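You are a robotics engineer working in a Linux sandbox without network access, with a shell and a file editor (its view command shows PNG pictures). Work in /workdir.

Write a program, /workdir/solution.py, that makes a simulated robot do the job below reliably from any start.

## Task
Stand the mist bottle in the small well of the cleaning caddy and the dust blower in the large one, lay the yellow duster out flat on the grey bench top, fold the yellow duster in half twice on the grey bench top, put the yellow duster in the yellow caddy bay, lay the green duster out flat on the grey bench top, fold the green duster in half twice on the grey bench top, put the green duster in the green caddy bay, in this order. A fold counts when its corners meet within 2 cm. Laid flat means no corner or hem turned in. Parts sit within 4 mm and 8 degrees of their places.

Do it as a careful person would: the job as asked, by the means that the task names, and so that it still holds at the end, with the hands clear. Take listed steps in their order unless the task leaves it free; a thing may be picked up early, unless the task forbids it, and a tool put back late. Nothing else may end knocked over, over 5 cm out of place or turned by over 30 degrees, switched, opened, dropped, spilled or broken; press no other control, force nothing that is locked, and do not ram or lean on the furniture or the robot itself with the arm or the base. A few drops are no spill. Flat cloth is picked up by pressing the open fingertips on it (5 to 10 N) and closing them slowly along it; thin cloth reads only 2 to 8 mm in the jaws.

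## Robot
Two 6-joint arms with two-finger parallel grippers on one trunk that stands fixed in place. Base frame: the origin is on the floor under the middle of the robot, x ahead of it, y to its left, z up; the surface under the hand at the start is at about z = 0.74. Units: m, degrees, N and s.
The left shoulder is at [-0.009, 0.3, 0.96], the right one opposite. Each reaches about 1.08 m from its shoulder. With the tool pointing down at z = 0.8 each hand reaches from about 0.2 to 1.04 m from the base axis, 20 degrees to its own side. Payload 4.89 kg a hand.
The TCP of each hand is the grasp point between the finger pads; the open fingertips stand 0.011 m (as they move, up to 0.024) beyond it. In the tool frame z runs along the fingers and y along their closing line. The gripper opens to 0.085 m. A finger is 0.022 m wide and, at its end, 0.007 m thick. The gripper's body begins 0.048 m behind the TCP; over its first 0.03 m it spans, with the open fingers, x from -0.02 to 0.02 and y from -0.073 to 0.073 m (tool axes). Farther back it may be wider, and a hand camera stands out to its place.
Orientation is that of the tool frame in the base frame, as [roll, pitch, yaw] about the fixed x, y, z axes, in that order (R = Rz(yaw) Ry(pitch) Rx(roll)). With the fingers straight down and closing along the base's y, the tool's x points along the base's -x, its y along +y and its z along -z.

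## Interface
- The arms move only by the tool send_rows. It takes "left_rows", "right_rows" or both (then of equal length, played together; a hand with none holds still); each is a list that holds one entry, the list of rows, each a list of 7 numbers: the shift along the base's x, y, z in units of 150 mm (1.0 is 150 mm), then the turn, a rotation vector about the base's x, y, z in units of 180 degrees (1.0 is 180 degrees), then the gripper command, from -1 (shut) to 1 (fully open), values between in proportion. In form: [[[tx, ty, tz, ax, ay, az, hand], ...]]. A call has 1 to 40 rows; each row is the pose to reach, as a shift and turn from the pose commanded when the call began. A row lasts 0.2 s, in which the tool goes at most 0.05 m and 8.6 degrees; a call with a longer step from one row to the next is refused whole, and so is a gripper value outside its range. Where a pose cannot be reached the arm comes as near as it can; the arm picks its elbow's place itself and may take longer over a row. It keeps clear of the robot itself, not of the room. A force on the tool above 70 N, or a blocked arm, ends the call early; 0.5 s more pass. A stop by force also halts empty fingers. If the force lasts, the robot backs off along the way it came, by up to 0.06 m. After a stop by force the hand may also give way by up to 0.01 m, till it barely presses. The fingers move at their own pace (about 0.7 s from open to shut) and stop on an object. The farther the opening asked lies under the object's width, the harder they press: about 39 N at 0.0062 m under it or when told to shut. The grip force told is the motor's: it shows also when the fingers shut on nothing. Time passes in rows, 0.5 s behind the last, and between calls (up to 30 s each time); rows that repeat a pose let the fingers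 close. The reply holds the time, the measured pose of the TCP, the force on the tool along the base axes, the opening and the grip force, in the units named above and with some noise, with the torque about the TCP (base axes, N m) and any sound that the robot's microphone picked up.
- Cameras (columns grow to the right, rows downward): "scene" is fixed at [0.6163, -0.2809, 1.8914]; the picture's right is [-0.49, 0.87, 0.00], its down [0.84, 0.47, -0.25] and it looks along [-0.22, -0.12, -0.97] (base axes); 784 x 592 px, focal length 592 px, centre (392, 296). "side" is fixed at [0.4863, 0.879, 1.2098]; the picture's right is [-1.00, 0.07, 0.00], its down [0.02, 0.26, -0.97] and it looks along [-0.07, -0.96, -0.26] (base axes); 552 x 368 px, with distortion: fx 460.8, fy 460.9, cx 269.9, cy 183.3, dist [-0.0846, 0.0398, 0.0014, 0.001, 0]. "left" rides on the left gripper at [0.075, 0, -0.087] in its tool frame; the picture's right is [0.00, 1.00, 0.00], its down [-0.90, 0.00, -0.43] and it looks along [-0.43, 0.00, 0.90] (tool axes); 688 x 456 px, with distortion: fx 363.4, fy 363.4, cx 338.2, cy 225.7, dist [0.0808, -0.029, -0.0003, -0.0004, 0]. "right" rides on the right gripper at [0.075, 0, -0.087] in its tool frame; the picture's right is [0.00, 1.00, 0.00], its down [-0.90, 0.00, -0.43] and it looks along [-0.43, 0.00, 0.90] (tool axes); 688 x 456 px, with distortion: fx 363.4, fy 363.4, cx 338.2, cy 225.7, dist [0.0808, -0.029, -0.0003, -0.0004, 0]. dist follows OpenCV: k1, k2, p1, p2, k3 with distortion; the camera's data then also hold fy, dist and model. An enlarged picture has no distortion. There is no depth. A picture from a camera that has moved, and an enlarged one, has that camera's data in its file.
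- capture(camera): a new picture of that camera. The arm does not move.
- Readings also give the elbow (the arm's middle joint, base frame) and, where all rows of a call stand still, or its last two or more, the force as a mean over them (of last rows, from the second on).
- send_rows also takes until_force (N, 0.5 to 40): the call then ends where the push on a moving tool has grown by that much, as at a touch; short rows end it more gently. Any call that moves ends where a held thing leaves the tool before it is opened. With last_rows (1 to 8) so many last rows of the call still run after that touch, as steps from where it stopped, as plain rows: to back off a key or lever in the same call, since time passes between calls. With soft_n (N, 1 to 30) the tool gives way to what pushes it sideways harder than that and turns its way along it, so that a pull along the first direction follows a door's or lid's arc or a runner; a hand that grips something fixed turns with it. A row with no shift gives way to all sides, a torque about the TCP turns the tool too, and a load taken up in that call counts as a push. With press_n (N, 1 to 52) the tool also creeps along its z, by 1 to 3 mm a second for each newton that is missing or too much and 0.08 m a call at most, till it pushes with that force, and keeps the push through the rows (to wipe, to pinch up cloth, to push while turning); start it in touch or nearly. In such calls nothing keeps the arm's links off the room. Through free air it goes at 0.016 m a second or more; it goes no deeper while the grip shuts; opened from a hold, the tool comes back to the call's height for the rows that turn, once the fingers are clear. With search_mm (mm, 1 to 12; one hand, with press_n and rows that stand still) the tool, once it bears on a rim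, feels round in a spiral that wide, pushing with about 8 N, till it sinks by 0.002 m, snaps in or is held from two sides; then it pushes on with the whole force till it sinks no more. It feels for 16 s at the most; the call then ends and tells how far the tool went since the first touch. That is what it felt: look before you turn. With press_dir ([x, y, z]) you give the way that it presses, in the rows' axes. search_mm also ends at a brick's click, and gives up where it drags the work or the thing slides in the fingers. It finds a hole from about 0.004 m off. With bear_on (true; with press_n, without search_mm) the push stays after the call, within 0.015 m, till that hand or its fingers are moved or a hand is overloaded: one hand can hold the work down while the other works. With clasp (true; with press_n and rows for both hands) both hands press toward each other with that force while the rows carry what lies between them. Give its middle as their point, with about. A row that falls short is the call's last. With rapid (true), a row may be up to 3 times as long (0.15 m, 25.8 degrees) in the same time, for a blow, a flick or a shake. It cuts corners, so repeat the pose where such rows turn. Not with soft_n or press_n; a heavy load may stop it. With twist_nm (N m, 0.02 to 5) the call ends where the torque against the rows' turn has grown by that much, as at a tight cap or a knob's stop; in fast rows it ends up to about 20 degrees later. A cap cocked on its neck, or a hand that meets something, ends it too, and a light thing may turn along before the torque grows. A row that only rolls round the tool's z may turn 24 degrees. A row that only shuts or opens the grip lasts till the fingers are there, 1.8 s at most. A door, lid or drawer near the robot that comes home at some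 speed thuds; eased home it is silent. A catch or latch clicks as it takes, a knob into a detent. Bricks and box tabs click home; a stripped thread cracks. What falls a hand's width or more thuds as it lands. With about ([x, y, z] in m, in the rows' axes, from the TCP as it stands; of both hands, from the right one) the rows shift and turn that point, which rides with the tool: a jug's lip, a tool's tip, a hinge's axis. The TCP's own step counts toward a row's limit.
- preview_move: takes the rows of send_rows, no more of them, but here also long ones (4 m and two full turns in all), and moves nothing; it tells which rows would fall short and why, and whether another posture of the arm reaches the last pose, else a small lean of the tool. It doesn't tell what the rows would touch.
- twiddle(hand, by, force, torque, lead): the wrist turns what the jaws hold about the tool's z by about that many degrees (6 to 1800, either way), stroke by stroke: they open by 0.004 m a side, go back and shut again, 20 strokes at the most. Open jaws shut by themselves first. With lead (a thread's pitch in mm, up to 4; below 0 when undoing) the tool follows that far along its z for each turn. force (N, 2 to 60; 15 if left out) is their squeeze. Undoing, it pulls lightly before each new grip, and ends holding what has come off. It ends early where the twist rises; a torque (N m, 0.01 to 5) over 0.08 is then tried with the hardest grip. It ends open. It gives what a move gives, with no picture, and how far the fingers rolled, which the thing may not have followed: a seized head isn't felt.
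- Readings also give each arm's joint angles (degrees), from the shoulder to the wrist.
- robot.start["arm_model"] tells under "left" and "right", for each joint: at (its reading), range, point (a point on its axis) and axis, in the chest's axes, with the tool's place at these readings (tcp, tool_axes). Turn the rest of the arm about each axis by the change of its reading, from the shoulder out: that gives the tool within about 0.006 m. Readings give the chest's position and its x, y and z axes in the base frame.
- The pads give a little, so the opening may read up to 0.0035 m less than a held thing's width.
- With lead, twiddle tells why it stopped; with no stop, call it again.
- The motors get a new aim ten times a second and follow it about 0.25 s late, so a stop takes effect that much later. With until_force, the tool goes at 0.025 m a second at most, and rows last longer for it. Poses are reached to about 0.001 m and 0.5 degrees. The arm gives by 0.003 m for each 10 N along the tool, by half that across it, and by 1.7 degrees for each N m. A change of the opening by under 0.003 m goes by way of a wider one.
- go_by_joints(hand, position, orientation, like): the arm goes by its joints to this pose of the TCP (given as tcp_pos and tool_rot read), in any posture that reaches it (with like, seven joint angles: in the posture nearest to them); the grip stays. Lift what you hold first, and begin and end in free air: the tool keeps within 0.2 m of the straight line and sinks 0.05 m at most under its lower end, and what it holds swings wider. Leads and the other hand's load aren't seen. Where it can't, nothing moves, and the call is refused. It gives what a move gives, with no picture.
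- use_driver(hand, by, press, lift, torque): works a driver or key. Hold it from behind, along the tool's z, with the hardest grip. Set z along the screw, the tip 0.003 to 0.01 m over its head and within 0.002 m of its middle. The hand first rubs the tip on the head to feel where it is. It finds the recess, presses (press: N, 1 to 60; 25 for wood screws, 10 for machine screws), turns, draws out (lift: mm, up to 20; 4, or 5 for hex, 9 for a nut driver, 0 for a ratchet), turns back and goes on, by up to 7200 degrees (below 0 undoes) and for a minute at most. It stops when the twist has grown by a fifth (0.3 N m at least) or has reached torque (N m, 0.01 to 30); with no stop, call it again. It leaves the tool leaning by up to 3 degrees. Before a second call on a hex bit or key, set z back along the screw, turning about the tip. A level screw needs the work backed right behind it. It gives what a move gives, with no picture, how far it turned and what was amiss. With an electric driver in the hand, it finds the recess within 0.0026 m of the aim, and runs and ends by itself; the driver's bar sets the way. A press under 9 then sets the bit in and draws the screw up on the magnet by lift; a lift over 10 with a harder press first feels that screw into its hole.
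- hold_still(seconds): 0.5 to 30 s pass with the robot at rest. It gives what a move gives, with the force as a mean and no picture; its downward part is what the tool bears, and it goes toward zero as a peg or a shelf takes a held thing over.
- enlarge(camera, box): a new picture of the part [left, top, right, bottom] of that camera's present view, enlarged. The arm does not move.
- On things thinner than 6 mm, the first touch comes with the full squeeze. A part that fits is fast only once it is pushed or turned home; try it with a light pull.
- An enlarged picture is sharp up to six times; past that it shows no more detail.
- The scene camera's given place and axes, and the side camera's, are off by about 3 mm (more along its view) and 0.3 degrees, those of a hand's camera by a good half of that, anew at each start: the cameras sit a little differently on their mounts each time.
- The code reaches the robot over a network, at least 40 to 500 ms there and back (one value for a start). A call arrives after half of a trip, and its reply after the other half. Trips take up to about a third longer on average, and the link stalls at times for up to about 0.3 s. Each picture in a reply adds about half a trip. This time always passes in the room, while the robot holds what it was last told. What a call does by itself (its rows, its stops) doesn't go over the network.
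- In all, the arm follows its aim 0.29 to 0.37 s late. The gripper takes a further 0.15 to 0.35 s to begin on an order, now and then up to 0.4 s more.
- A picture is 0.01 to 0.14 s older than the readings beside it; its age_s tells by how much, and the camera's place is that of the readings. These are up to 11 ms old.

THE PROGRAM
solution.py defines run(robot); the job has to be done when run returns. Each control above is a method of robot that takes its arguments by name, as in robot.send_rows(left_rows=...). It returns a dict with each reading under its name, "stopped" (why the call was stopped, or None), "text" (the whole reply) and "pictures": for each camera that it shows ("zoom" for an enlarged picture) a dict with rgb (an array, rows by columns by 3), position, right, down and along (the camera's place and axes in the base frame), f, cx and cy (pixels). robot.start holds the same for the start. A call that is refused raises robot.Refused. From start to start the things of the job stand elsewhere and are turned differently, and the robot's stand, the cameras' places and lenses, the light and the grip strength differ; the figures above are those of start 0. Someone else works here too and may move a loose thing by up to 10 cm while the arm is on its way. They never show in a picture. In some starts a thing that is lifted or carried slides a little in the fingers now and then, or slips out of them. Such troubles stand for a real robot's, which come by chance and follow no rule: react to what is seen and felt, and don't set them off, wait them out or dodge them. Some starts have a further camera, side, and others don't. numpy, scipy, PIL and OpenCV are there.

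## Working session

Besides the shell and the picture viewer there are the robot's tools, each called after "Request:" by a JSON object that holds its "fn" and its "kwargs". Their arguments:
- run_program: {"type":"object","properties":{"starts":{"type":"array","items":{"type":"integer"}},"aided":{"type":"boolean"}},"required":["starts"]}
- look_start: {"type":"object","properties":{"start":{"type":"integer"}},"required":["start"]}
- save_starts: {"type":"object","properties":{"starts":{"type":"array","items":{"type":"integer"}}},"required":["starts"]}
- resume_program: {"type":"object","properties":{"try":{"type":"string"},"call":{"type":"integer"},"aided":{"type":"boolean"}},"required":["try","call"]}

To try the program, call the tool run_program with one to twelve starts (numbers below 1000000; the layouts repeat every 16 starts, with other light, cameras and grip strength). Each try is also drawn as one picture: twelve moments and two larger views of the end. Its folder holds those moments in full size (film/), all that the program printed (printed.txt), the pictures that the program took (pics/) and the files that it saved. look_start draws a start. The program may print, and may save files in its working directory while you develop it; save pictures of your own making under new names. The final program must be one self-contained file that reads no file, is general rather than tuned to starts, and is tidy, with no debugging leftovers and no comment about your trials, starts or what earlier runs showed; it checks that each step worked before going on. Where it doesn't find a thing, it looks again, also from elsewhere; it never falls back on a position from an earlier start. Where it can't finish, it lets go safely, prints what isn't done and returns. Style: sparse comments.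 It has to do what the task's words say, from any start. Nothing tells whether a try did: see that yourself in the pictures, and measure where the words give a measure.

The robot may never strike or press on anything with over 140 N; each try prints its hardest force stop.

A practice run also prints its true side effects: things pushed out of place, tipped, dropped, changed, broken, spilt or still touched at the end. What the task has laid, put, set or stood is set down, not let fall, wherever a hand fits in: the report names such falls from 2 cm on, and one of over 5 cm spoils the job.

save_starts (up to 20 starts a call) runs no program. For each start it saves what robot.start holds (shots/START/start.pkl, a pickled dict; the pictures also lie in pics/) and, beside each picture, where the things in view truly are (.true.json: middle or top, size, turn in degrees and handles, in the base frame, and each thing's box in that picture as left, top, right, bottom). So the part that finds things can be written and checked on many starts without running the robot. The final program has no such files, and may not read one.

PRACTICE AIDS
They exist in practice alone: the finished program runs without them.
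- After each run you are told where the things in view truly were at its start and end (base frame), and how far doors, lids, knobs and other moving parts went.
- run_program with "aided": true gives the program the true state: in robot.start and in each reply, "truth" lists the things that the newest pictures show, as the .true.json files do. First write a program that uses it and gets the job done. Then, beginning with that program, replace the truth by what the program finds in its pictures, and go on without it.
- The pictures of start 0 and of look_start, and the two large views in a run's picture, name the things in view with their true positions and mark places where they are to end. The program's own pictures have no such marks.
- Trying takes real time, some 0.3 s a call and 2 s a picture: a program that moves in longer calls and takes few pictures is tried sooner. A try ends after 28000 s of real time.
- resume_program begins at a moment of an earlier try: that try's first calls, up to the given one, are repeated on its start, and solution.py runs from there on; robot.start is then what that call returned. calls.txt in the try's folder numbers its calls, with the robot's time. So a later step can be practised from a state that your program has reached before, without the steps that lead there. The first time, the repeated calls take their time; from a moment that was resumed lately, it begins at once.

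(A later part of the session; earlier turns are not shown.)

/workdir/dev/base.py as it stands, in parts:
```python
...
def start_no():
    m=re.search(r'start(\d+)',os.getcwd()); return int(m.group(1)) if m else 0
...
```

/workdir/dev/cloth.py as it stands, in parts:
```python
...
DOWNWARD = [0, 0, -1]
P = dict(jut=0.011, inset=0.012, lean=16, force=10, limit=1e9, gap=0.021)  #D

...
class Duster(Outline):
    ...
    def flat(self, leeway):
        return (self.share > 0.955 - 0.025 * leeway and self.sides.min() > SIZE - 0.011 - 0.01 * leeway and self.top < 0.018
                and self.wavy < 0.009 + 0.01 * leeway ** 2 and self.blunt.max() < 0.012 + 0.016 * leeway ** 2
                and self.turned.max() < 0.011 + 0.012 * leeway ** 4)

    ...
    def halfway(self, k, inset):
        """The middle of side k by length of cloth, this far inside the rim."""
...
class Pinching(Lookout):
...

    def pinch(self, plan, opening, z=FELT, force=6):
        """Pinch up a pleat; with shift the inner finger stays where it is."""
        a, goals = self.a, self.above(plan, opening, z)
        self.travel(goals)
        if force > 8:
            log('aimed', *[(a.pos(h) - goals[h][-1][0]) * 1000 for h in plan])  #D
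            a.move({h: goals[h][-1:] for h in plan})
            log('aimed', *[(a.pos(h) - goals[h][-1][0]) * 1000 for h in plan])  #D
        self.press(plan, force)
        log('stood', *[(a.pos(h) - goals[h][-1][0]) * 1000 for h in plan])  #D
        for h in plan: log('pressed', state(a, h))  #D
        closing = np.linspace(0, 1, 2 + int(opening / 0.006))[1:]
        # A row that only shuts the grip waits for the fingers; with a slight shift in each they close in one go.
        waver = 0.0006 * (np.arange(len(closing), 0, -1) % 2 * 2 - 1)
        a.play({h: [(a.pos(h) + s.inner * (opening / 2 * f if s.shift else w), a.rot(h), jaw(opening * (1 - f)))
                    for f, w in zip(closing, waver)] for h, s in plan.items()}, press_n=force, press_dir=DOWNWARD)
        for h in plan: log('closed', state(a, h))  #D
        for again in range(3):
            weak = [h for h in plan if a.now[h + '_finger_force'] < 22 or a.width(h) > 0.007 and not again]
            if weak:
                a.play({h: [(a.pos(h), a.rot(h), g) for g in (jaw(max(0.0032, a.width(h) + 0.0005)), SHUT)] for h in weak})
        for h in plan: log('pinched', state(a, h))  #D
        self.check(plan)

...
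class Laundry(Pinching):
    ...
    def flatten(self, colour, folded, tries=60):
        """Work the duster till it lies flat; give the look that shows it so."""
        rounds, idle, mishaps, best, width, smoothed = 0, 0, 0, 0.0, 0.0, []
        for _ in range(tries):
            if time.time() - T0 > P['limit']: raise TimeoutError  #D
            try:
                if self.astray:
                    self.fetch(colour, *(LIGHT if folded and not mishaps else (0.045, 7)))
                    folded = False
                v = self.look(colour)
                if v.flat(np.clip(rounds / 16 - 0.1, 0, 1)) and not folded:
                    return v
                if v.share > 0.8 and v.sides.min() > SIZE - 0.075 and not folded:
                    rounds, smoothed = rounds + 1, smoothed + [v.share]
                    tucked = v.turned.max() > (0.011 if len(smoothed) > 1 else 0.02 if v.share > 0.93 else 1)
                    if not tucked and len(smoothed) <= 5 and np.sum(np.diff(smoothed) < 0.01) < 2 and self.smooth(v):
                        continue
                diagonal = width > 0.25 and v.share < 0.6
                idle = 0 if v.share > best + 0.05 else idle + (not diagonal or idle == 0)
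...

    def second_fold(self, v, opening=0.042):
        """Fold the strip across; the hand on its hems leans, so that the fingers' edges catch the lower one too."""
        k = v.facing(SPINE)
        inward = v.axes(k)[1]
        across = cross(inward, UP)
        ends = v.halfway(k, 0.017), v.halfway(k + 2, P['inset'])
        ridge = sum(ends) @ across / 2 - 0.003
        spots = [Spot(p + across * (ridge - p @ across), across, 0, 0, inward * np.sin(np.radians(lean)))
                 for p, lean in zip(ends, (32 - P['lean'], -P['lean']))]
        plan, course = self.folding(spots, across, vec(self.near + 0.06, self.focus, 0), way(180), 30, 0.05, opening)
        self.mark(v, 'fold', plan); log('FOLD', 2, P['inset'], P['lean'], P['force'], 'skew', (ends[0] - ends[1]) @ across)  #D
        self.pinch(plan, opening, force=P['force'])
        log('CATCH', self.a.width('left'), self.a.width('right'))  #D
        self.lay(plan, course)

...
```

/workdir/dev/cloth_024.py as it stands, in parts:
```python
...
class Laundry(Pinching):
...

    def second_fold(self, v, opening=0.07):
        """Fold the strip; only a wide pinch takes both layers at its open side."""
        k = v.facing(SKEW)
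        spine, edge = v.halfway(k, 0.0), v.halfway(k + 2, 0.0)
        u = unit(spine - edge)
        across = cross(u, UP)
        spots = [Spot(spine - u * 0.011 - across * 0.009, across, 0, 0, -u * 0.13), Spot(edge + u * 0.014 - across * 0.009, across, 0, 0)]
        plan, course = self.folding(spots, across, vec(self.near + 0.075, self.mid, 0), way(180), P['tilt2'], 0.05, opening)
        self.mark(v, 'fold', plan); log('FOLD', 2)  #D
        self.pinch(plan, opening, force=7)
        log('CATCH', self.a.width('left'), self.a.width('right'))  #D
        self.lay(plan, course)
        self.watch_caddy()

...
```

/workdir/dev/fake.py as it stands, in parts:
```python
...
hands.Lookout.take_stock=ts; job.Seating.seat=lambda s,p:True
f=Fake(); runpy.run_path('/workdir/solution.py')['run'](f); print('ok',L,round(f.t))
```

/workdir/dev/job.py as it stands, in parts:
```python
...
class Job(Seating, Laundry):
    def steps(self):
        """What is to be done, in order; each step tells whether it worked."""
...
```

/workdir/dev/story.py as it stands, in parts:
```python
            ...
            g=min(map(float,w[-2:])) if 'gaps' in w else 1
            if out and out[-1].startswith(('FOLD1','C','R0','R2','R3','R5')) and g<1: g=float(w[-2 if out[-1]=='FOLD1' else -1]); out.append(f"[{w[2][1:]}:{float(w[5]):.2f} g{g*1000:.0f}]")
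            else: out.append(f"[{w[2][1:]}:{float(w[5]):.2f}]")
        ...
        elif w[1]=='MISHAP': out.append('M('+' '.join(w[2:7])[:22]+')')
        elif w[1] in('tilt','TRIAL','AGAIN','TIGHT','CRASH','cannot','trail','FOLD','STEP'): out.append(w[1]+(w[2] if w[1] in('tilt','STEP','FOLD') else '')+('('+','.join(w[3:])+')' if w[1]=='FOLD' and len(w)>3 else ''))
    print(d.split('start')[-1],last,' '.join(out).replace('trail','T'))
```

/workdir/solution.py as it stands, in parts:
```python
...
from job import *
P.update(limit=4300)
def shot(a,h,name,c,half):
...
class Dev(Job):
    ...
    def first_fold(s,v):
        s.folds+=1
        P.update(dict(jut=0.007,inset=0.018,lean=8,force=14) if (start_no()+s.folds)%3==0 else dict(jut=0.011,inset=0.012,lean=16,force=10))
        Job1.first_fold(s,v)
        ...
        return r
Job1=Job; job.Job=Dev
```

View /tmp/m.png

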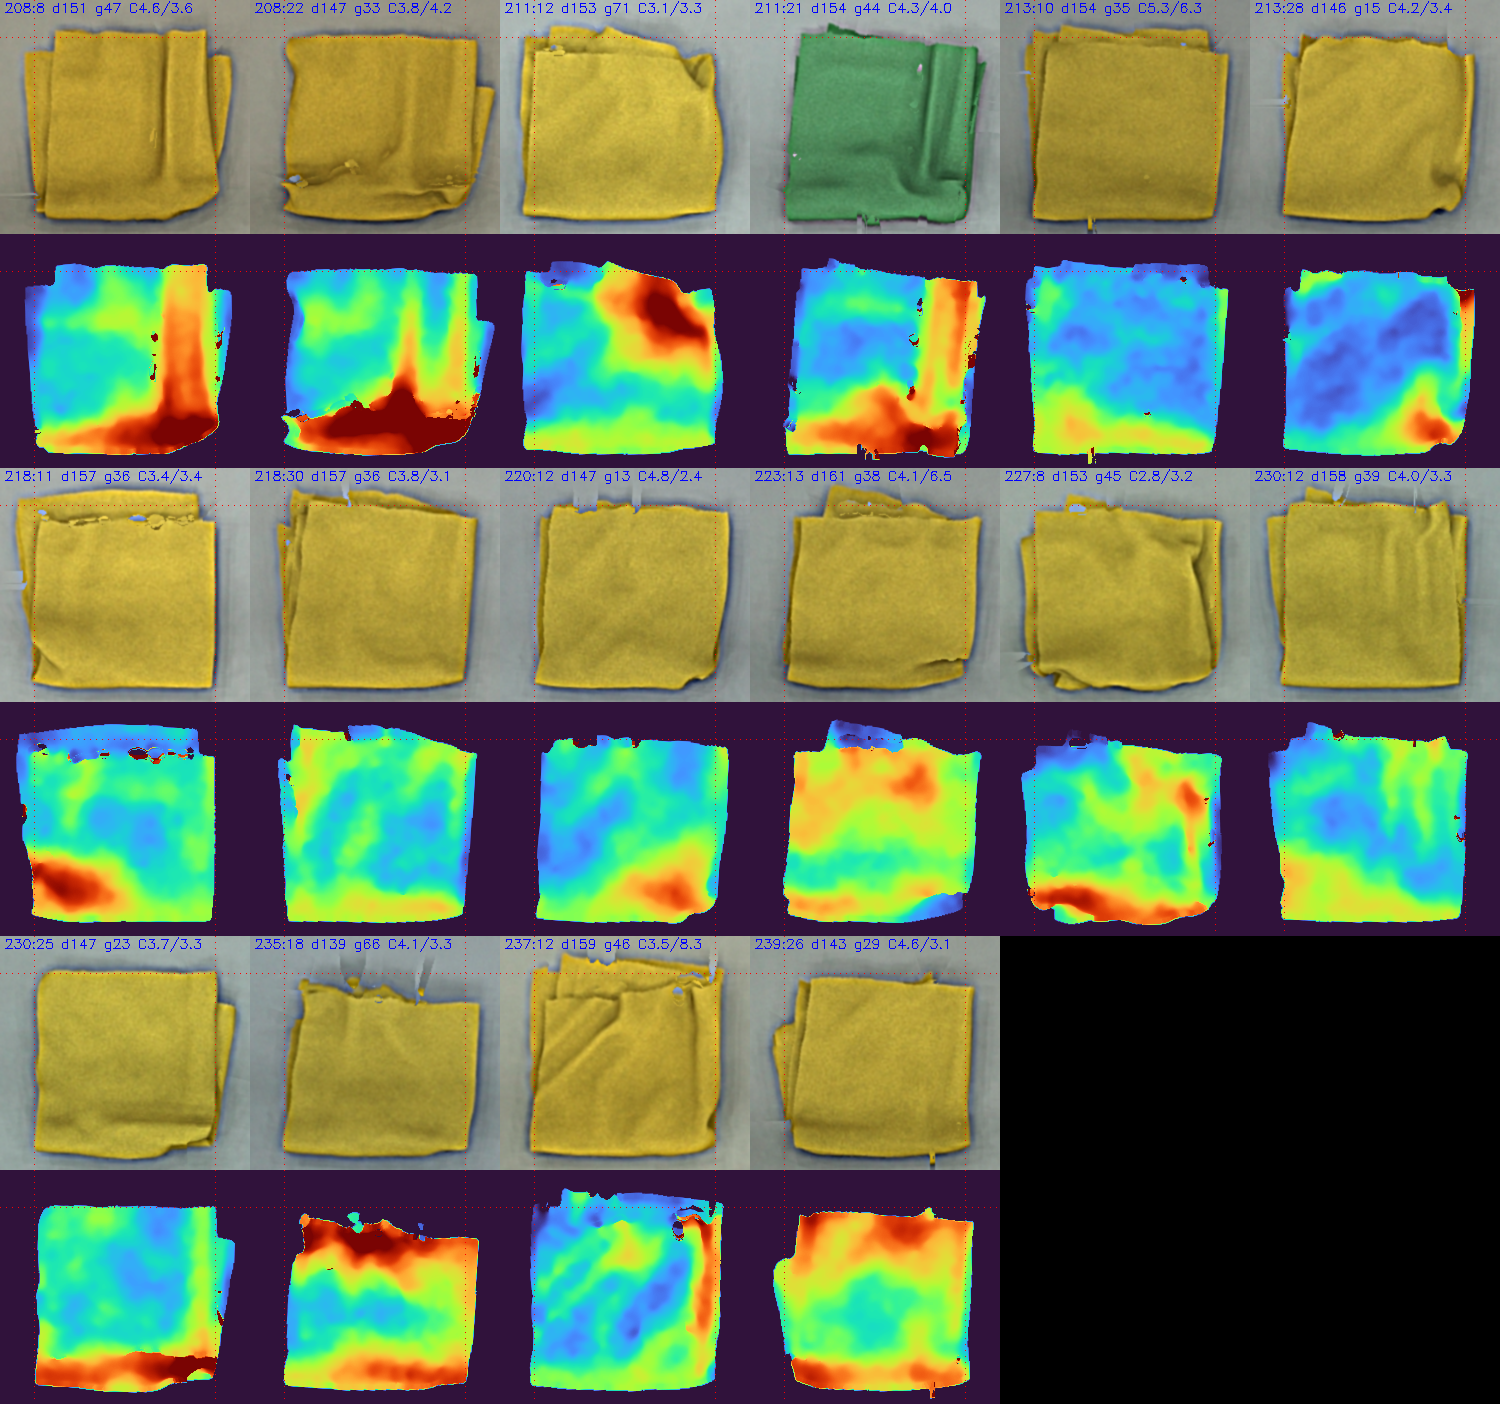

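```bash
cd /workdir; for d in runs/030_* runs/029_*; do echo $d $(grep -E "STEP|FOLD 1" $d/log.txt | cut -c1-30 | head -3| tr '\n' ' ') $(tail -1 $d/log.txt | cut -c1-20); done; cat /tmp/f3.py; grep -n "def tip" -A4 dev/lib.py; grep -n "def touching" -A6 dev/lib.py; python3 dev/story.py 031 | cut -c1-900
```

```text
runs/030_start352 [0|0|c0] STEP yellow [332|1325|c162] FOLD 1 [459|1831|c222] look
runs/030_start354 [0|0|c0] STEP yellow [141|861|c72] FOLD 1 [295|1667|c150] look
runs/030_start355 [0|0|c0] STEP yellow [150|812|c76] FOLD 1 [385|1799|c196] look
runs/030_start358 [0|0|c0] STEP yellow [119|629|c64] FOLD 1 [315|1594|c175] look
runs/030_start361 [0|0|c0] STEP yellow [158|891|c79] FOLD 1 [356|1720|c182] look
runs/030_start366 [0|0|c0] STEP yellow [363|1683|c173] FOLD 1 [450|1967|c211] look
runs/030_start368 [0|0|c0] STEP yellow [179|976|c87] FOLD 1 [423|1932|c209] look
runs/030_start370 [0|0|c0] STEP yellow [170|817|c76] FOLD 1 [434|1884|c194] look
runs/030_start371 [0|0|c0] STEP yellow [143|831|c74] FOLD 1 [270|1496|c136] look
runs/030_start372 [0|0|c0] STEP yellow
runs/030_start381 [0|0|c0] STEP yellow [174|949|c82] FOLD 1 [332|1672|c160] look
runs/030_start382 [0|0|c0] STEP yellow [212|1017|c108] FOLD 1 [286|1353|c139] unpi
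runs/029_start320 [0|0|c0] STEP yellow [151|435|c65] FOLD 1
runs/029_start322 [0|0|c0] STEP yellow [416|1201|c184] FOLD 1
runs/029_start323 [0|0|c0] STEP yellow [155|480|c69] FOLD 1 [390|1020|c171] FOLD 1 [855|2233|c377] MISH
runs/029_start324 [0|0|c0] STEP yellow [190|512|c82] FOLD 1 [642|1712|c275] FOLD 1 [872|2472|c380] MISH
runs/029_start329 [0|0|c0] STEP yellow [662|1816|c305] FOLD 1
runs/029_start332 [0|0|c0] STEP yellow [168|486|c81] FOLD 1 [489|1379|c234] FOLD 1
runs/029_start333 [0|0|c0] STEP yellow [253|846|c112] FOLD 1 [502|1527|c224] FOLD 1
runs/029_start336 [0|0|c0] STEP yellow [246|638|c105] FOLD 1 [551|1389|c232] FOLD 1
runs/029_start339 [0|0|c0] STEP yellow [255|689|c112] FOLD 1 [551|1456|c239] FOLD 1
runs/029_start340 [0|0|c0] STEP yellow [470|1202|c212] FOLD 1
runs/029_start348 [0|1|c0] STEP yellow [533|1525|c228] FOLD 1
runs/029_start349 [0|0|c0] STEP yellow [178|595|c82] FOLD 1
from feas import *
import time
class V:
    def __init__(s,q): s.quad=q
    def facing(s,d): return Duster.facing(s,d)
    def axes(s,k): return Duster.axes(s,k)
    def halfway(s,k,inset):
        a,b=s.quad[k%4],s.quad[(k+1)%4]; return (a+b)/2+cross(UP,unit(b-a))*inset
def rect(c,a,b,ang): return np.array([c+turn(UP,ang)@vec(x*a/2,y*b/2,0) for x,y in((1,1),(-1,1),(-1,-1),(1,-1))])
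if len(sys.argv)>2: P.update(eval(sys.argv[2]))
for L in map(int,sys.argv[1].split(',')):
    w=world(L); w.mark=lambda *a:0; w.pinch=lambda *a,**k:0
    def lay(plan,course):
        P['show']=1; print('  ',{h:(round(wrap(s.yaw)),s.lean) for h,s in plan.items()},'tilt',course.keywords['tilt'],end=' '); st=course(plan); P['show']=0
    w.lay=lay; y=w.focus=w.station()
    print(L,round(w.near,3),round(y,3))
    for name,q in [('1',rect(vec(w.near+0.17+dx,w.mid+dy,0),.29,.29,ang)) for dx,dy,ang in((0,0,0),(0.02,0.03,-12),(0.02,-0.03,12))]+[('2',rect(vec(w.near+0.05+dx,y,0)+way(ang)*0.075,.15,.29,ang)) for dx,ang in((0,-10),(0.02,-4),(-0.01,-16))]:
        t=time.time()
        try: (w.first_fold if name=='1' else w.second_fold)(V(q))
        except Mishap as e: print('   ',name,e)
80:def tip(opening):
81-    """How far the fingertips stand beyond the TCP."""
82-    return 0.024 - 0.057 * (1 - np.sqrt(1 - (opening / 0.114 - 0.105) ** 2))
83-
84-
175:def touching(p, R, opening, z=FELT):
176-    """The TCP's place when the fingertips stand on height z round p."""
177-    return at(p, z + 0.011 * abs(R[2, 0])) - R[:, 2] * tip(opening)
178-
179-
180-class Picture:
181-    def __init__(self, data):
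384 [1047|4394|c488] STEPbottle p i searched STEPblower p i STEPyellow TIGHT [01:0.21] T [02:0.38] 17- [03:0.55] 16- [04:0.78] 19- [05:0.96] d [06:0.97] 19- [07:0.91] d d [08:0.92] 20- [09:0.95] 18- [10:0.88] d d [11:0.98] 21- [12:0.90] d d TIGHT [13:0.88] 18- [14:0.93] d d [15:0.94] 18- [16:0.90] d d [17:0.93] 20- [18:0.95] 19- [19:0.95] 18- [20:0.92] d d [21:0.92] 22- [22:0.94] 18- [23:0.89] d d [24:0.92] 21- [25:0.96] tilt30 FOLD1(0.011,-0.17) [26:0.53 g222] REDO [27:0.53] 12+ [28:0.44] l 22- [29:0.40] l T M(stopped in row 17 (lef) END5 CRASH
385 [1105|4588|c503] STEPbottle p i searched STEPblower p i searched STEPyellow [01:0.20] T [02:0.48] 19+ [03:0.81] 20- [04:0.90] cannot d cannot [05:0.96] cannot d [06:0.96] d [07:0.98] tilt30 FOLD1(0.011,-0.08) [08:0.51 g240] tilt30 FOLD2(0.012,16,10,skew,-0.006188) C2.4/3.4 [09:0.26 g24] REDO [10:0.26] l T [11:0.25] l 8- [12:0.62] 21- [13:0.96] d d [14:0.98] tilt30 FOLD1(0.007,-0.08) [15:0.50 g249] tilt30 FOLD2(0.018,8,14,skew,0.003612) C6.2/2.5 [16:0.29 g94] REDO [17:0.29] l T [18:0.45] 27- [19:0.77] 21+ [20:0.95] d [21:0.97] tilt30 FOLD1(0.011,-0.08) M(the cloth is not in) [22:0.89] REDO [23:0.89] 20+ [24:0.96] tilt30 FOLD1(0.011,-0.08) [25:0.51 g241] tilt30 FOLD2(0.012,16,10,skew,0.0009574) C1.9/3.7 [26:0.24 g34] REDO [27:0.24] l T [28:0.61] 26- [29:0.83] 23+ [30:0.89] cannot d cannot [31:0.95] d [32:0.96] tilt30 FOLD1(0.007,-0.08) [33:0.50 g241] tilt30 FOLD2(0.018,8,14,skew,0.0013
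386 [898|4315|c470] STEPbottle p i searched STEPblower p i searched STEPyellow [01:0.20] T [02:0.33] 25- [03:0.52] 19+ [04:0.99] d [05:1.01] tilt30 FOLD1(0.007,-0.09) [06:0.52 g228] tilt30 FOLD2(0.018,8,14,skew,0.003066) C3.1/2.6 [07:0.27 g36] REDO [08:0.27] l T [09:0.38] 13- [10:0.40] l 17- [11:0.42] l T [12:0.39] 18+ [13:0.44] l 24- [14:0.53] 17+ [15:0.57] 18- [16:0.82] d d [17:0.92] 20+ [18:0.96] 23- [19:0.96] 20- [20:0.94] 20- [21:0.95] 20- [22:0.92] d [23:0.91] 20- [24:0.93] 19- [25:0.91] d d [26:0.97] 20- [27:0.96] 20- [28:0.94] 20- END5 CRASH
387 [984|4328|c452] STEPbottle p i STEPblower p i STEPyellow [01:0.20] T [02:0.26] l 11+ [03:0.29] l 23+ [04:0.31] l T [05:0.63] 19- [06:0.82] d d [07:0.84] 20- [08:0.93] d d TIGHT [09:0.95] d [10:0.98] tilt30 FOLD1(0.011,-0.17) [11:0.52 g245] tilt30 FOLD2(0.012,16,10,skew,0.01004) C3.5/3.9 [12:0.27 g41] REDO [13:0.27] l T [14:0.42] 17+ [15:0.38] l M(the cloth is not in) [16:0.39] T [17:0.43] 16+ [18:0.38] l 19+ [19:0.39] l T [20:0.47] 15- [21:0.60] 19+ [22:0.90] d d [23:0.82] 21- [24:0.88] cannot d cannot TIGHT [25:0.84] 19- [26:0.91] d d [27:0.92] d d [28:0.94] d [29:0.93] d END5 CRASH
388 [984|4495|c501] STEPbottle p i searched STEPblower p i STEPyellow [01:0.21] T [02:0.34] 15+ [03:0.58] 17- [04:0.92] d [05:0.98] tilt30 FOLD1(0.011,-0.17) [06:0.53 g246] REDO [07:0.53] 21+ [08:0.46] l 23- [09:0.52] l M(the cloth is not in) [10:0.51] T [11:0.25] l 26+ [12:0.47] 16- [13:0.89] d d [14:0.93] 21+ [15:0.95] 20+ [16:0.95] 20+ [17:0.93] 18+ [18:0.92] d d [19:0.95] 20+ [20:0.95] d [21:0.94] 21+ [22:0.95] 21- [23:0.97] d [24:0.93] 20- [25:0.96] 21- [26:0.96] 19- [27:0.96] 20- [28:0.96] 20- [29:0.91] d d [30:0.97] 21- [31:0.97] 20- END5 CRASH
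389 [883|4399|c434] STEPbottle p i searched STEPblower p i searched STEPyellow TIGHT [01:0.20] T [02:0.41] 26- [03:0.60] 20+ [04:0.97] tilt30 FOLD1(0.007,-0.17) [05:0.50 g224] tilt30 FOLD2(0.018,8,14,skew,-0.001186) C3.5/2.8 [06:0.25 g6] STOW [07:0.25] BAY8/0 STEPgreen [08:0.23] T [09:0.20] l 6+ [10:0.23] l 18- [11:0.26] l T [12:0.36] 14+ [13:0.38] l 17- [14:0.38] l T [15:0.32] 12+ [16:0.52] 12- [17:0.79] 20+ [18:0.95] d d [19:0.99] tilt30 FOLD1(0.011,-0.17) [20:0.55 g228] REDO [21:0.55] 21+ [22:0.51] l M(the cloth is not in) [23:0.50] T [24:0.45] 19+ [25:0.40] l 20- END4 CRASH
390 [989|4384|c531] STEPbottle p i STEPblower p i STEPyellow [01:0.21] T [02:0.40] 14+ [03:0.71] 20- [04:0.95] d [05:0.91] d d [06:0.96] tilt30 FOLD1(0.011,-0.09) [07:0.54 g227] REDO [08:0.54] 22+ [09:0.51] l 22+ [10:0.55] T [11:0.47] 21+ [12:0.39] l 38+ [13:0.22] l M(the cloth is not in) [14:0.23] 7+ [15:0.28] l T [16:0.36] 25- [17:0.64] 22+ [18:0.97] d [19:0.98] 24- M(the cloth is not in) T [20:0.55] 10- [21:0.70] 20- [22:0.95] d d [23:0.96] M(stopped in row 4 (righ) [24:0.93] d d [25:0.89] 19+ [26:0.95] d [27:0.95] 21- [28:0.95] d [29:0.97] 20- [30:0.96] d [31:0.94] 20- [32:0.96] d d [33:0.96] 20- [34:0.97] d cannot [35:0.93] 19- END5 CRASH
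391 [977|4344|c486] STEPbottle p i STEPblower p i STEPyellow [01:0.20] T [02:0.26] l 29+ [03:0.36] 16- [04:0.37] l 18- M(the cloth is not in) T [05:0.58] 21+ [06:0.97] d [07:0.99] tilt30 FOLD1(0.011,-0.17) [08:0.50 g235] tilt30 FOLD2(0.012,16,10,skew,-0.01276) C5.2/2.9 [09:0.26 g36] REDO [10:0.25] l T [11:0.41] 16- [12:0.93] d d [13:0.97] 21- [14:0.94] d [15:0.96] M(the cloth is not in) [16:0.92] d d [17:0.97] 20- [18:0.97] d d [19:0.97] tilt30 FOLD1(0.007,-0.17) [20:0.50 g227] tilt30 FOLD2(0.018,8,14,skew,-0.004623) C2.1/2.6 [21:0.29 g151] REDO [22:0.29] l T [23:0.30] l 28- [24:0.54] 21+ [25:0.89] d d [26:0.94] d d [27:0.98] d [28:0.96] 21+ [29:0.97] 20+ [30:0.96] 21+ [31:0.95] 21+ END5 CRASH
392 [1070|4417|c462] STEPbottle p i searched STEPblower p i STEPyellow [01:0.21] T [02:0.20] l M(the cloth is not in) [03:0.20] 24+ [04:0.26] l 26+ [05:0.29] l 10- [06:0.57] 24- [07:0.97] tilt30 FOLD1(0.007,-0.07) [08:0.50 g230] tilt30 FOLD2(0.018,8,14,skew,0.002463) C3.0/2.1 [09:0.28 g124] REDO [10:0.28] l T [11:0.27] l 12- [12:0.64] 21- [13:0.97] tilt30 FOLD1(0.011,-0.07) [14:0.51 g229] tilt30 FOLD2(0.012,16,10,skew,0.01486) C2.5/2.4 [15:0.24 g36] REDO [16:0.24] l T [17:0.71] 16+ [18:0.91] d [19:0.90] 21- [20:0.89] cannot cannot d cannot [21:0.84] d d [22:0.91] d d [23:0.95] 21- [24:0.94] d d [25:0.94] 20- [26:0.96] 20- [27:0.92] d d [28:0.96] 20- [29:0.95] 18- END5 CRASH
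393 [924|4616|c389] STEPbottle p i searched STEPblower p i STEPyellow [01:0.21] T [02:0.21] l 31- [03:0.58] 21+ [04:0.99] tilt30 FOLD1(0.011,-0.17) [05:0.53 g254] REDO [06:0.53] 20+ [07:0.49] l 23- M(the cloth is not in) [08:0.47] T [09:0.35] 27- [10:0.33] l 12- M(the cloth is not in) T [11:0.32] 17+ [12:0.30] l T [13:0.29] l 21- [14:0.39] 21+ [15:0.90] d [16:0.94] d d [17:0.97] tilt30 FOLD1(0.011,-0.17) [18:0.56 g230] REDO [19:0.56] 21+ [20:0.43] l 21+ [21:0.53] T [22:0.44] 22- [23:0.42] l 21- END5 CRASH
396 [909|4351|c419] STEPbottle p i STEPblower p i STEPyellow [01:0.20] T [02:0.23] l 29- [03:0.50] 16+ [04:0.56] 22- [05:0.51] l 21- [06:0.58] T [07:0.57] 20- [08:0.91] d d [09:0.93] d [10:0.96] tilt30 FOLD1(0.011,-0.06) [11:0.54 g232] REDO [12:0.54] 21+ [13:0.50] l 22- [14:0.48] l T [15:0.56] 19+ [16:0.80] 20+ [17:0.96] d d [18:0.97] tilt30 FOLD1(0.011,-0.06) [19:0.55 g235] REDO [20:0.55] 20+ [21:0.42] l 21+ [22:0.40] l T [23:0.58] 20- END5 CRASH
399 [934|4510|c403] STEPbottle p i STEPblower p i searched STEPyellow TIGHT [01:0.21] T [02:0.40] 12- [03:0.82] 20- [04:0.96] d d [05:1.00] tilt30 FOLD1(0.011,-0.17) [06:0.55 g230] REDO [07:0.56] 20+ [08:0.52] 22- [09:0.53] T [10:0.47] 19+ [11:0.40] l 21+ [12:0.42] l T [13:0.29] l 9- [14:0.47] 21- [15:0.46] l 24- [16:0.55] 17- [17:0.56] 16- [18:0.59] T [19:0.39] 17- [20:0.46] 18- [21:0.44] l M(the cloth is not in) [22:0.41] T [23:0.40] M(the cloth is not in) [24:0.40] 16- END5 CRASH
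```

```bash
cd /workdir; cp dev/cloth.py dev/cloth_031.py; python3 - <<'E'
import re
s=open('dev/cloth.py').read()
s=s.replace("P = dict(jut=0.011, inset=0.012, lean=16, force=10, limit=1e9, gap=0.021)","P = dict(jut=0.002, inset=0.016, lean=16, force=7, opening=0.07, limit=1e9, gap=0.021)")
s=s.replace("def pinch(self, plan, opening, z=FELT, force=6):","def pinch(self, plan, opening, z=FELT, force=6, careful=False):")
s=s.replace("        if force > 8:\n            log('aimed'","        if force > 8 or careful:\n            log('aimed'")
s=s.replace("waver = 0.0006 * (","waver = (0 if careful else 0.0006) * (")
s=s.replace('''    def second_fold(self, v, opening=0.042):
        """Fold the strip across; the hand on its hems leans, so that the fingers' edges catch the lower one too."""
''','''    def second_fold(self, v, opening=0.07):
        """Fold the strip across; only a wide, slow pinch takes the lower hem along with the upper one."""
        opening = P['opening']  #D
''')
s=s.replace("ends = v.halfway(k, 0.017), v.halfway(k + 2, P['inset'])","ends = v.halfway(k, 0.016), v.halfway(k + 2, P['inset'])")
s=s.replace("ridge = sum(ends) @ across / 2 - 0.003","ridge = sum(ends) @ across / 2 - 0.002")
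s=s.replace("self.pinch(plan, opening, force=P['force'])","self.pinch(plan, opening, force=P['force'], careful=True)")
s=s.replace("log('FOLD', 2, P['inset'], P['lean'], P['force'],","log('FOLD', 2, P['opening'], P['lean'], P['force'],")
s=s.replace("if v.flat(np.clip(rounds / 16 - 0.1, 0, 1)) and not folded:","if v.flat(np.clip(rounds / patience - 0.1, 0, 1)) and not folded:")
s=s.replace("        rounds, idle, mishaps, best, width, smoothed = 0, 0, 0, 0.0, 0.0, []\n","        rounds, idle, mishaps, best, width, smoothed = 0, 0, 0, 0.0, 0.0, []\n        patience = 6 if folded else 12\n")
open('dev/cloth.py','w').write(s)
s=open('dev/story.py').read()
s=s.replace("out[-1]=='FOLD1'","out[-1].startswith('FOLD1')").replace("'('+','.join(w[3:])+')'","'('+','.join(w[3:6])+')'")
open('dev/story.py','w').write(s)
E
cd /tmp; (python3 f3.py 0,3,13,1,10 "dict(opening=0.07,lean=16,inset=0.016)" &  python3 f3.py 0,3,13,1,10 "dict(opening=0.06,lean=8,inset=0.02)" > /tmp/o2.txt; wait; cat /tmp/o2.txt) 2>&1 | cut -c1-120
```

```text
0 0.681 -0.17
   {'left': (90, 0), 'right': (90, 0)} tilt 30     0    0    36    21    30    30
   {'left': (78, 0), 'right': (78, 0)} tilt 30     0    0    36    21    30    30
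   {'left': (-78, 0), 'right': (-78, 0)} tilt 30     0    0    36    21    30    30
   {'left': (-10, 20), 'right': (-10, -16)} tilt 30     0    0    18    15    30    30
   {'left': (-4, 24), 'right': (-4, -12)} tilt 30     6    0    16    15    30    30
   {'left': (-16, 16), 'right': (-16, -20)} tilt 30     0    0    22    15    30    30
3 0.682 -0.17
   {'left': (90, 0), 'right': (90, 0)} tilt 30     0    0    36    21    30    30
   {'left': (78, 0), 'right': (78, 0)} tilt 30     0    0    36    21    30    30
   {'left': (-78, 0), 'right': (-78, 0)} tilt 30     0    0    36    21    30    30
   {'left': (-10, 20), 'right': (-10, -16)} tilt 30     2    0    20    15    30    30
   {'left': (-4, 32), 'right': (-4, -8)} tilt 22     0    0    14    11    22    22
   {'left': (-16, 16), 'right': (-16, -20)} tilt 30     0    0    22    15    30    30
13 0.682 -0.17
   {'left': (90, 0), 'right': (90, 0)} tilt 30     0    0    36    21    30    30
   {'left': (78, 0), 'right': (78, 0)} tilt 30     0    0    36    21    30    30
   {'left': (-78, 0), 'right': (-78, 0)} tilt 30     0    0    36    21    30    30
   {'left': (-10, 20), 'right': (-10, -16)} tilt 30     2    0    20    15    30    30
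   {'left': (-4, 32), 'right': (-4, -8)} tilt 22     0    0    14    11    22    22
   {'left': (-16, 16), 'right': (-16, -20)} tilt 30     0    0    22    15    30    30
1 0.631 -0.08
   {'left': (90, 0), 'right': (90, 0)} tilt 30     0    0    14    15    30    30
   {'left': (78, 0), 'right': (78, 0)} tilt 30     0    0    14    15    30    30
   {'left': (-78, 0), 'right': (-78, 0)} tilt 30     0    0    14    15    30    30
   {'left': (-10, 16), 'right': (-10, -20)} tilt 30     0    0    0    15    30    30
   {'left': (-4, 20), 'right': (-4, -16)} tilt 30     4    0    0    15    30    30
   {'left': (-16, 16), 'right': (-16, -20)} tilt 30     0    0    0    15    30    30
10 0.633 -0.09
   {'left': (90, 0), 'right': (90, 0)} tilt 30     0    0    14    15    30    30
   {'left': (78, 0), 'right': (78, 0)} tilt 30     0    0    14    15    30    30
   {'left': (-78, 0), 'right': (-78, 0)} tilt 30     0    0    14    15    30    30
   {'left': (-10, 16), 'right': (-10, -20)} tilt 30     0    0    0    15    30    30
   {'left': (-4, 20), 'right': (-4, -16)} tilt 30     4    0    0    15    30    30
   {'left': (-16, 16), 'right': (-16, -20)} tilt 30     0    0    0    15    30    30
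0 0.681 -0.17
   {'left': (90, 0), 'right': (90, 0)} tilt 30     0    0    36    21    30    30
   {'left': (78, 0), 'right': (78, 0)} tilt 30     0    0    36    21    30    30
   {'left': (-78, 0), 'right': (-78, 0)} tilt 30     0    0    36    21    30    30
   {'left': (-10, 28), 'right': (-10, -12)} tilt 30     0    0    16    15    30    30
   {'left': (-4, 28), 'right': (-4, -12)} tilt 30     4    0    16    15    30    30
   {'left': (-16, 28), 'right': (-16, -12)} tilt 30     0    0    16    15    30    30
3 0.682 -0.17
   {'left': (90, 0), 'right': (90, 0)} tilt 30     0    0    36    21    30    30
   {'left': (78, 0), 'right': (78, 0)} tilt 30     0    0    36    21    30    30
   {'left': (-78, 0), 'right': (-78, 0)} tilt 30     0    0    36    21    30    30
   {'left': (-10, 24), 'right': (-10, -16)} tilt 30     0    0    20    15    30    30
   {'left': (-4, 32), 'right': (-4, -8)} tilt 22     0    0    16    11    22    22
   {'left': (-16, 24), 'right': (-16, -16)} tilt 30     0    0    20    15    30    30
13 0.682 -0.17
   {'left': (90, 0), 'right': (90, 0)} tilt 30     0    0    36    21    30    30
   {'left': (78, 0), 'right': (78, 0)} tilt 30     0    0    36    21    30    30
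   {'left': (-78, 0), 'right': (-78, 0)} tilt 30     0    0    36    21    30    30
   {'left': (-10, 24), 'right': (-10, -16)} tilt 30     0    0    18    15    30    30
   {'left': (-4, 32), 'right': (-4, -8)} tilt 22     0    0    16    11    22    22
   {'left': (-16, 24), 'right': (-16, -16)} tilt 30     0    0    18    15    30    30
1 0.631 -0.08
   {'left': (90, 0), 'right': (90, 0)} tilt 30     0    0    14    15    30    30
   {'left': (78, 0), 'right': (78, 0)} tilt 30     0    0    14    15    30    30
   {'left': (-78, 0), 'right': (-78, 0)} tilt 30     0    0    14    15    30    30
   {'left': (-10, 24), 'right': (-10, -16)} tilt 30     0    0    0    15    30    30
   {'left': (-4, 24), 'right': (-4, -16)} tilt 30     4    0    0    15    30    30
   {'left': (-16, 24), 'right': (-16, -16)} tilt 30     0    0    0    15    30    30
10 0.633 -0.09
   {'left': (90, 0), 'right': (90, 0)} tilt 30     0    0    14    15    30    30
   {'left': (78, 0), 'right': (78, 0)} tilt 30     0    0    14    15    30    30
   {'left': (-78, 0), 'right': (-78, 0)} tilt 30     0    0    14    15    30    30
   {'left': (-10, 32), 'right': (-10, -8)} tilt 30     0    0    0    15    30    30
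   {'left': (-4, 32), 'right': (-4, -8)} tilt 30     0    0    0    15    30    30
   {'left': (-16, 32), 'right': (-16, -8)} tilt 30     0    0    0    15    30    30
```

```bash
cd /workdir; python3 - <<'E'
s=open('solution.py').read()
s=s.replace("P.update(limit=4300)","P.update(limit=2900,gap=0.045)")
s=s.replace("P.update(dict(jut=0.007,inset=0.018,lean=8,force=14) if (start_no()+s.folds)%3==0 else dict(jut=0.011,inset=0.012,lean=16,force=10))",
"P.update(dict(opening=0.07,inset=0.019,lean=16,force=7) if (start_no()+s.folds)%2==0 else dict(opening=0.06,inset=0.023,lean=12,force=8))")
s=s.replace("Job1=Job;","""    def steps(s):
        for c in ('yellow','green','yellow','green','yellow'):
            yield f'the {c} duster', functools.partial(s.launder,c)
Job1=Job;""")
open('solution.py','w').write(s)
E
cat dev/fake.py | head -20; timeout 200 python3 dev/fake.py 3; tail -5 /tmp/fake/000_start3/log.txt | cut -c1-200
```

```text
"""Kinematic stand-in for smoke tests: python3 dev/fake.py layout"""
import sys,os,pickle,json,glob,runpy,copy
sys.path.insert(0,'/workdir/dev'); os.environ['FAKE']='1'
from lib import *
L=int(sys.argv[1]); d=f'/tmp/fake/000_start{L}'; os.system(f'rm -rf {d}; mkdir -p {d}'); os.chdir(d)
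class Refused(Exception): pass
class Fake:
    Refused=Refused
    def __init__(s):
        s.start=pickle.load(open(f'/workdir/shots/{L%16}/start.pkl','rb')); T={}
        for f in glob.glob(f'/workdir/shots/{L%16}/pics/*.true.json'):
            for t in json.load(open(f))['things']: T[t['name']]=t
        s.start['truth']=list(T.values()); s.cx,s.cy=T['grey bench top']['top'][:2]; s.mid=min(0,T['grey bench top']['top'][1]+0.23)
        s.p={h:np.array(s.start[h+'_tcp_pos']) for h in SIDE}; s.R={h:Rot.from_euler('xyz',s.start[h+'_tool_rot'],degrees=True).as_matrix() for h in SIDE}
        s.start['pictures']={k:v for k,v in s.start['pictures'].items()}
        s.w={h:0.085 for h in SIDE}; s.t=0; s.k=0; s.rng=np.random.default_rng(L)
        s.tex=blur(s.rng.normal(size=(1500,1500)).astype(np.float32),1.2)*0.15+1; s.tex=np.maximum(s.tex,0.5)
    def reply(s,**kw):
        r={'stopped':None,'text':'','time_s':s.t,'pictures':{}}
        for h in SIDE:
ok 3 1405
[1383|36|c760] hung right [0.7747, -0.171, 0.9124] [180.0, -0.0, -90.0] F[0, 0, 0] w=0.0034 ff=40
[1388|36|c762] laid right [0.5453, -0.2429, 0.7857] [180.0, -0.0, -90.1] F[0, 0, 0] w=0.0034 ff=40
[1397|36|c770] look L46 right area 0.2342 sides [0.141,0.14,0.141,0.14] top 0.0035 wavy 0.0006984 blunt [0.001,0.001,0.001,0.001] keen [76.,76.,78.,74.] [-6.,-2.,-54.] gaps 1 0
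[1397|36|c770] INBAY 0 0 [0.,0.001] [-5.881,-1.634,-53.618]
[1405|36|c775] END 0
```

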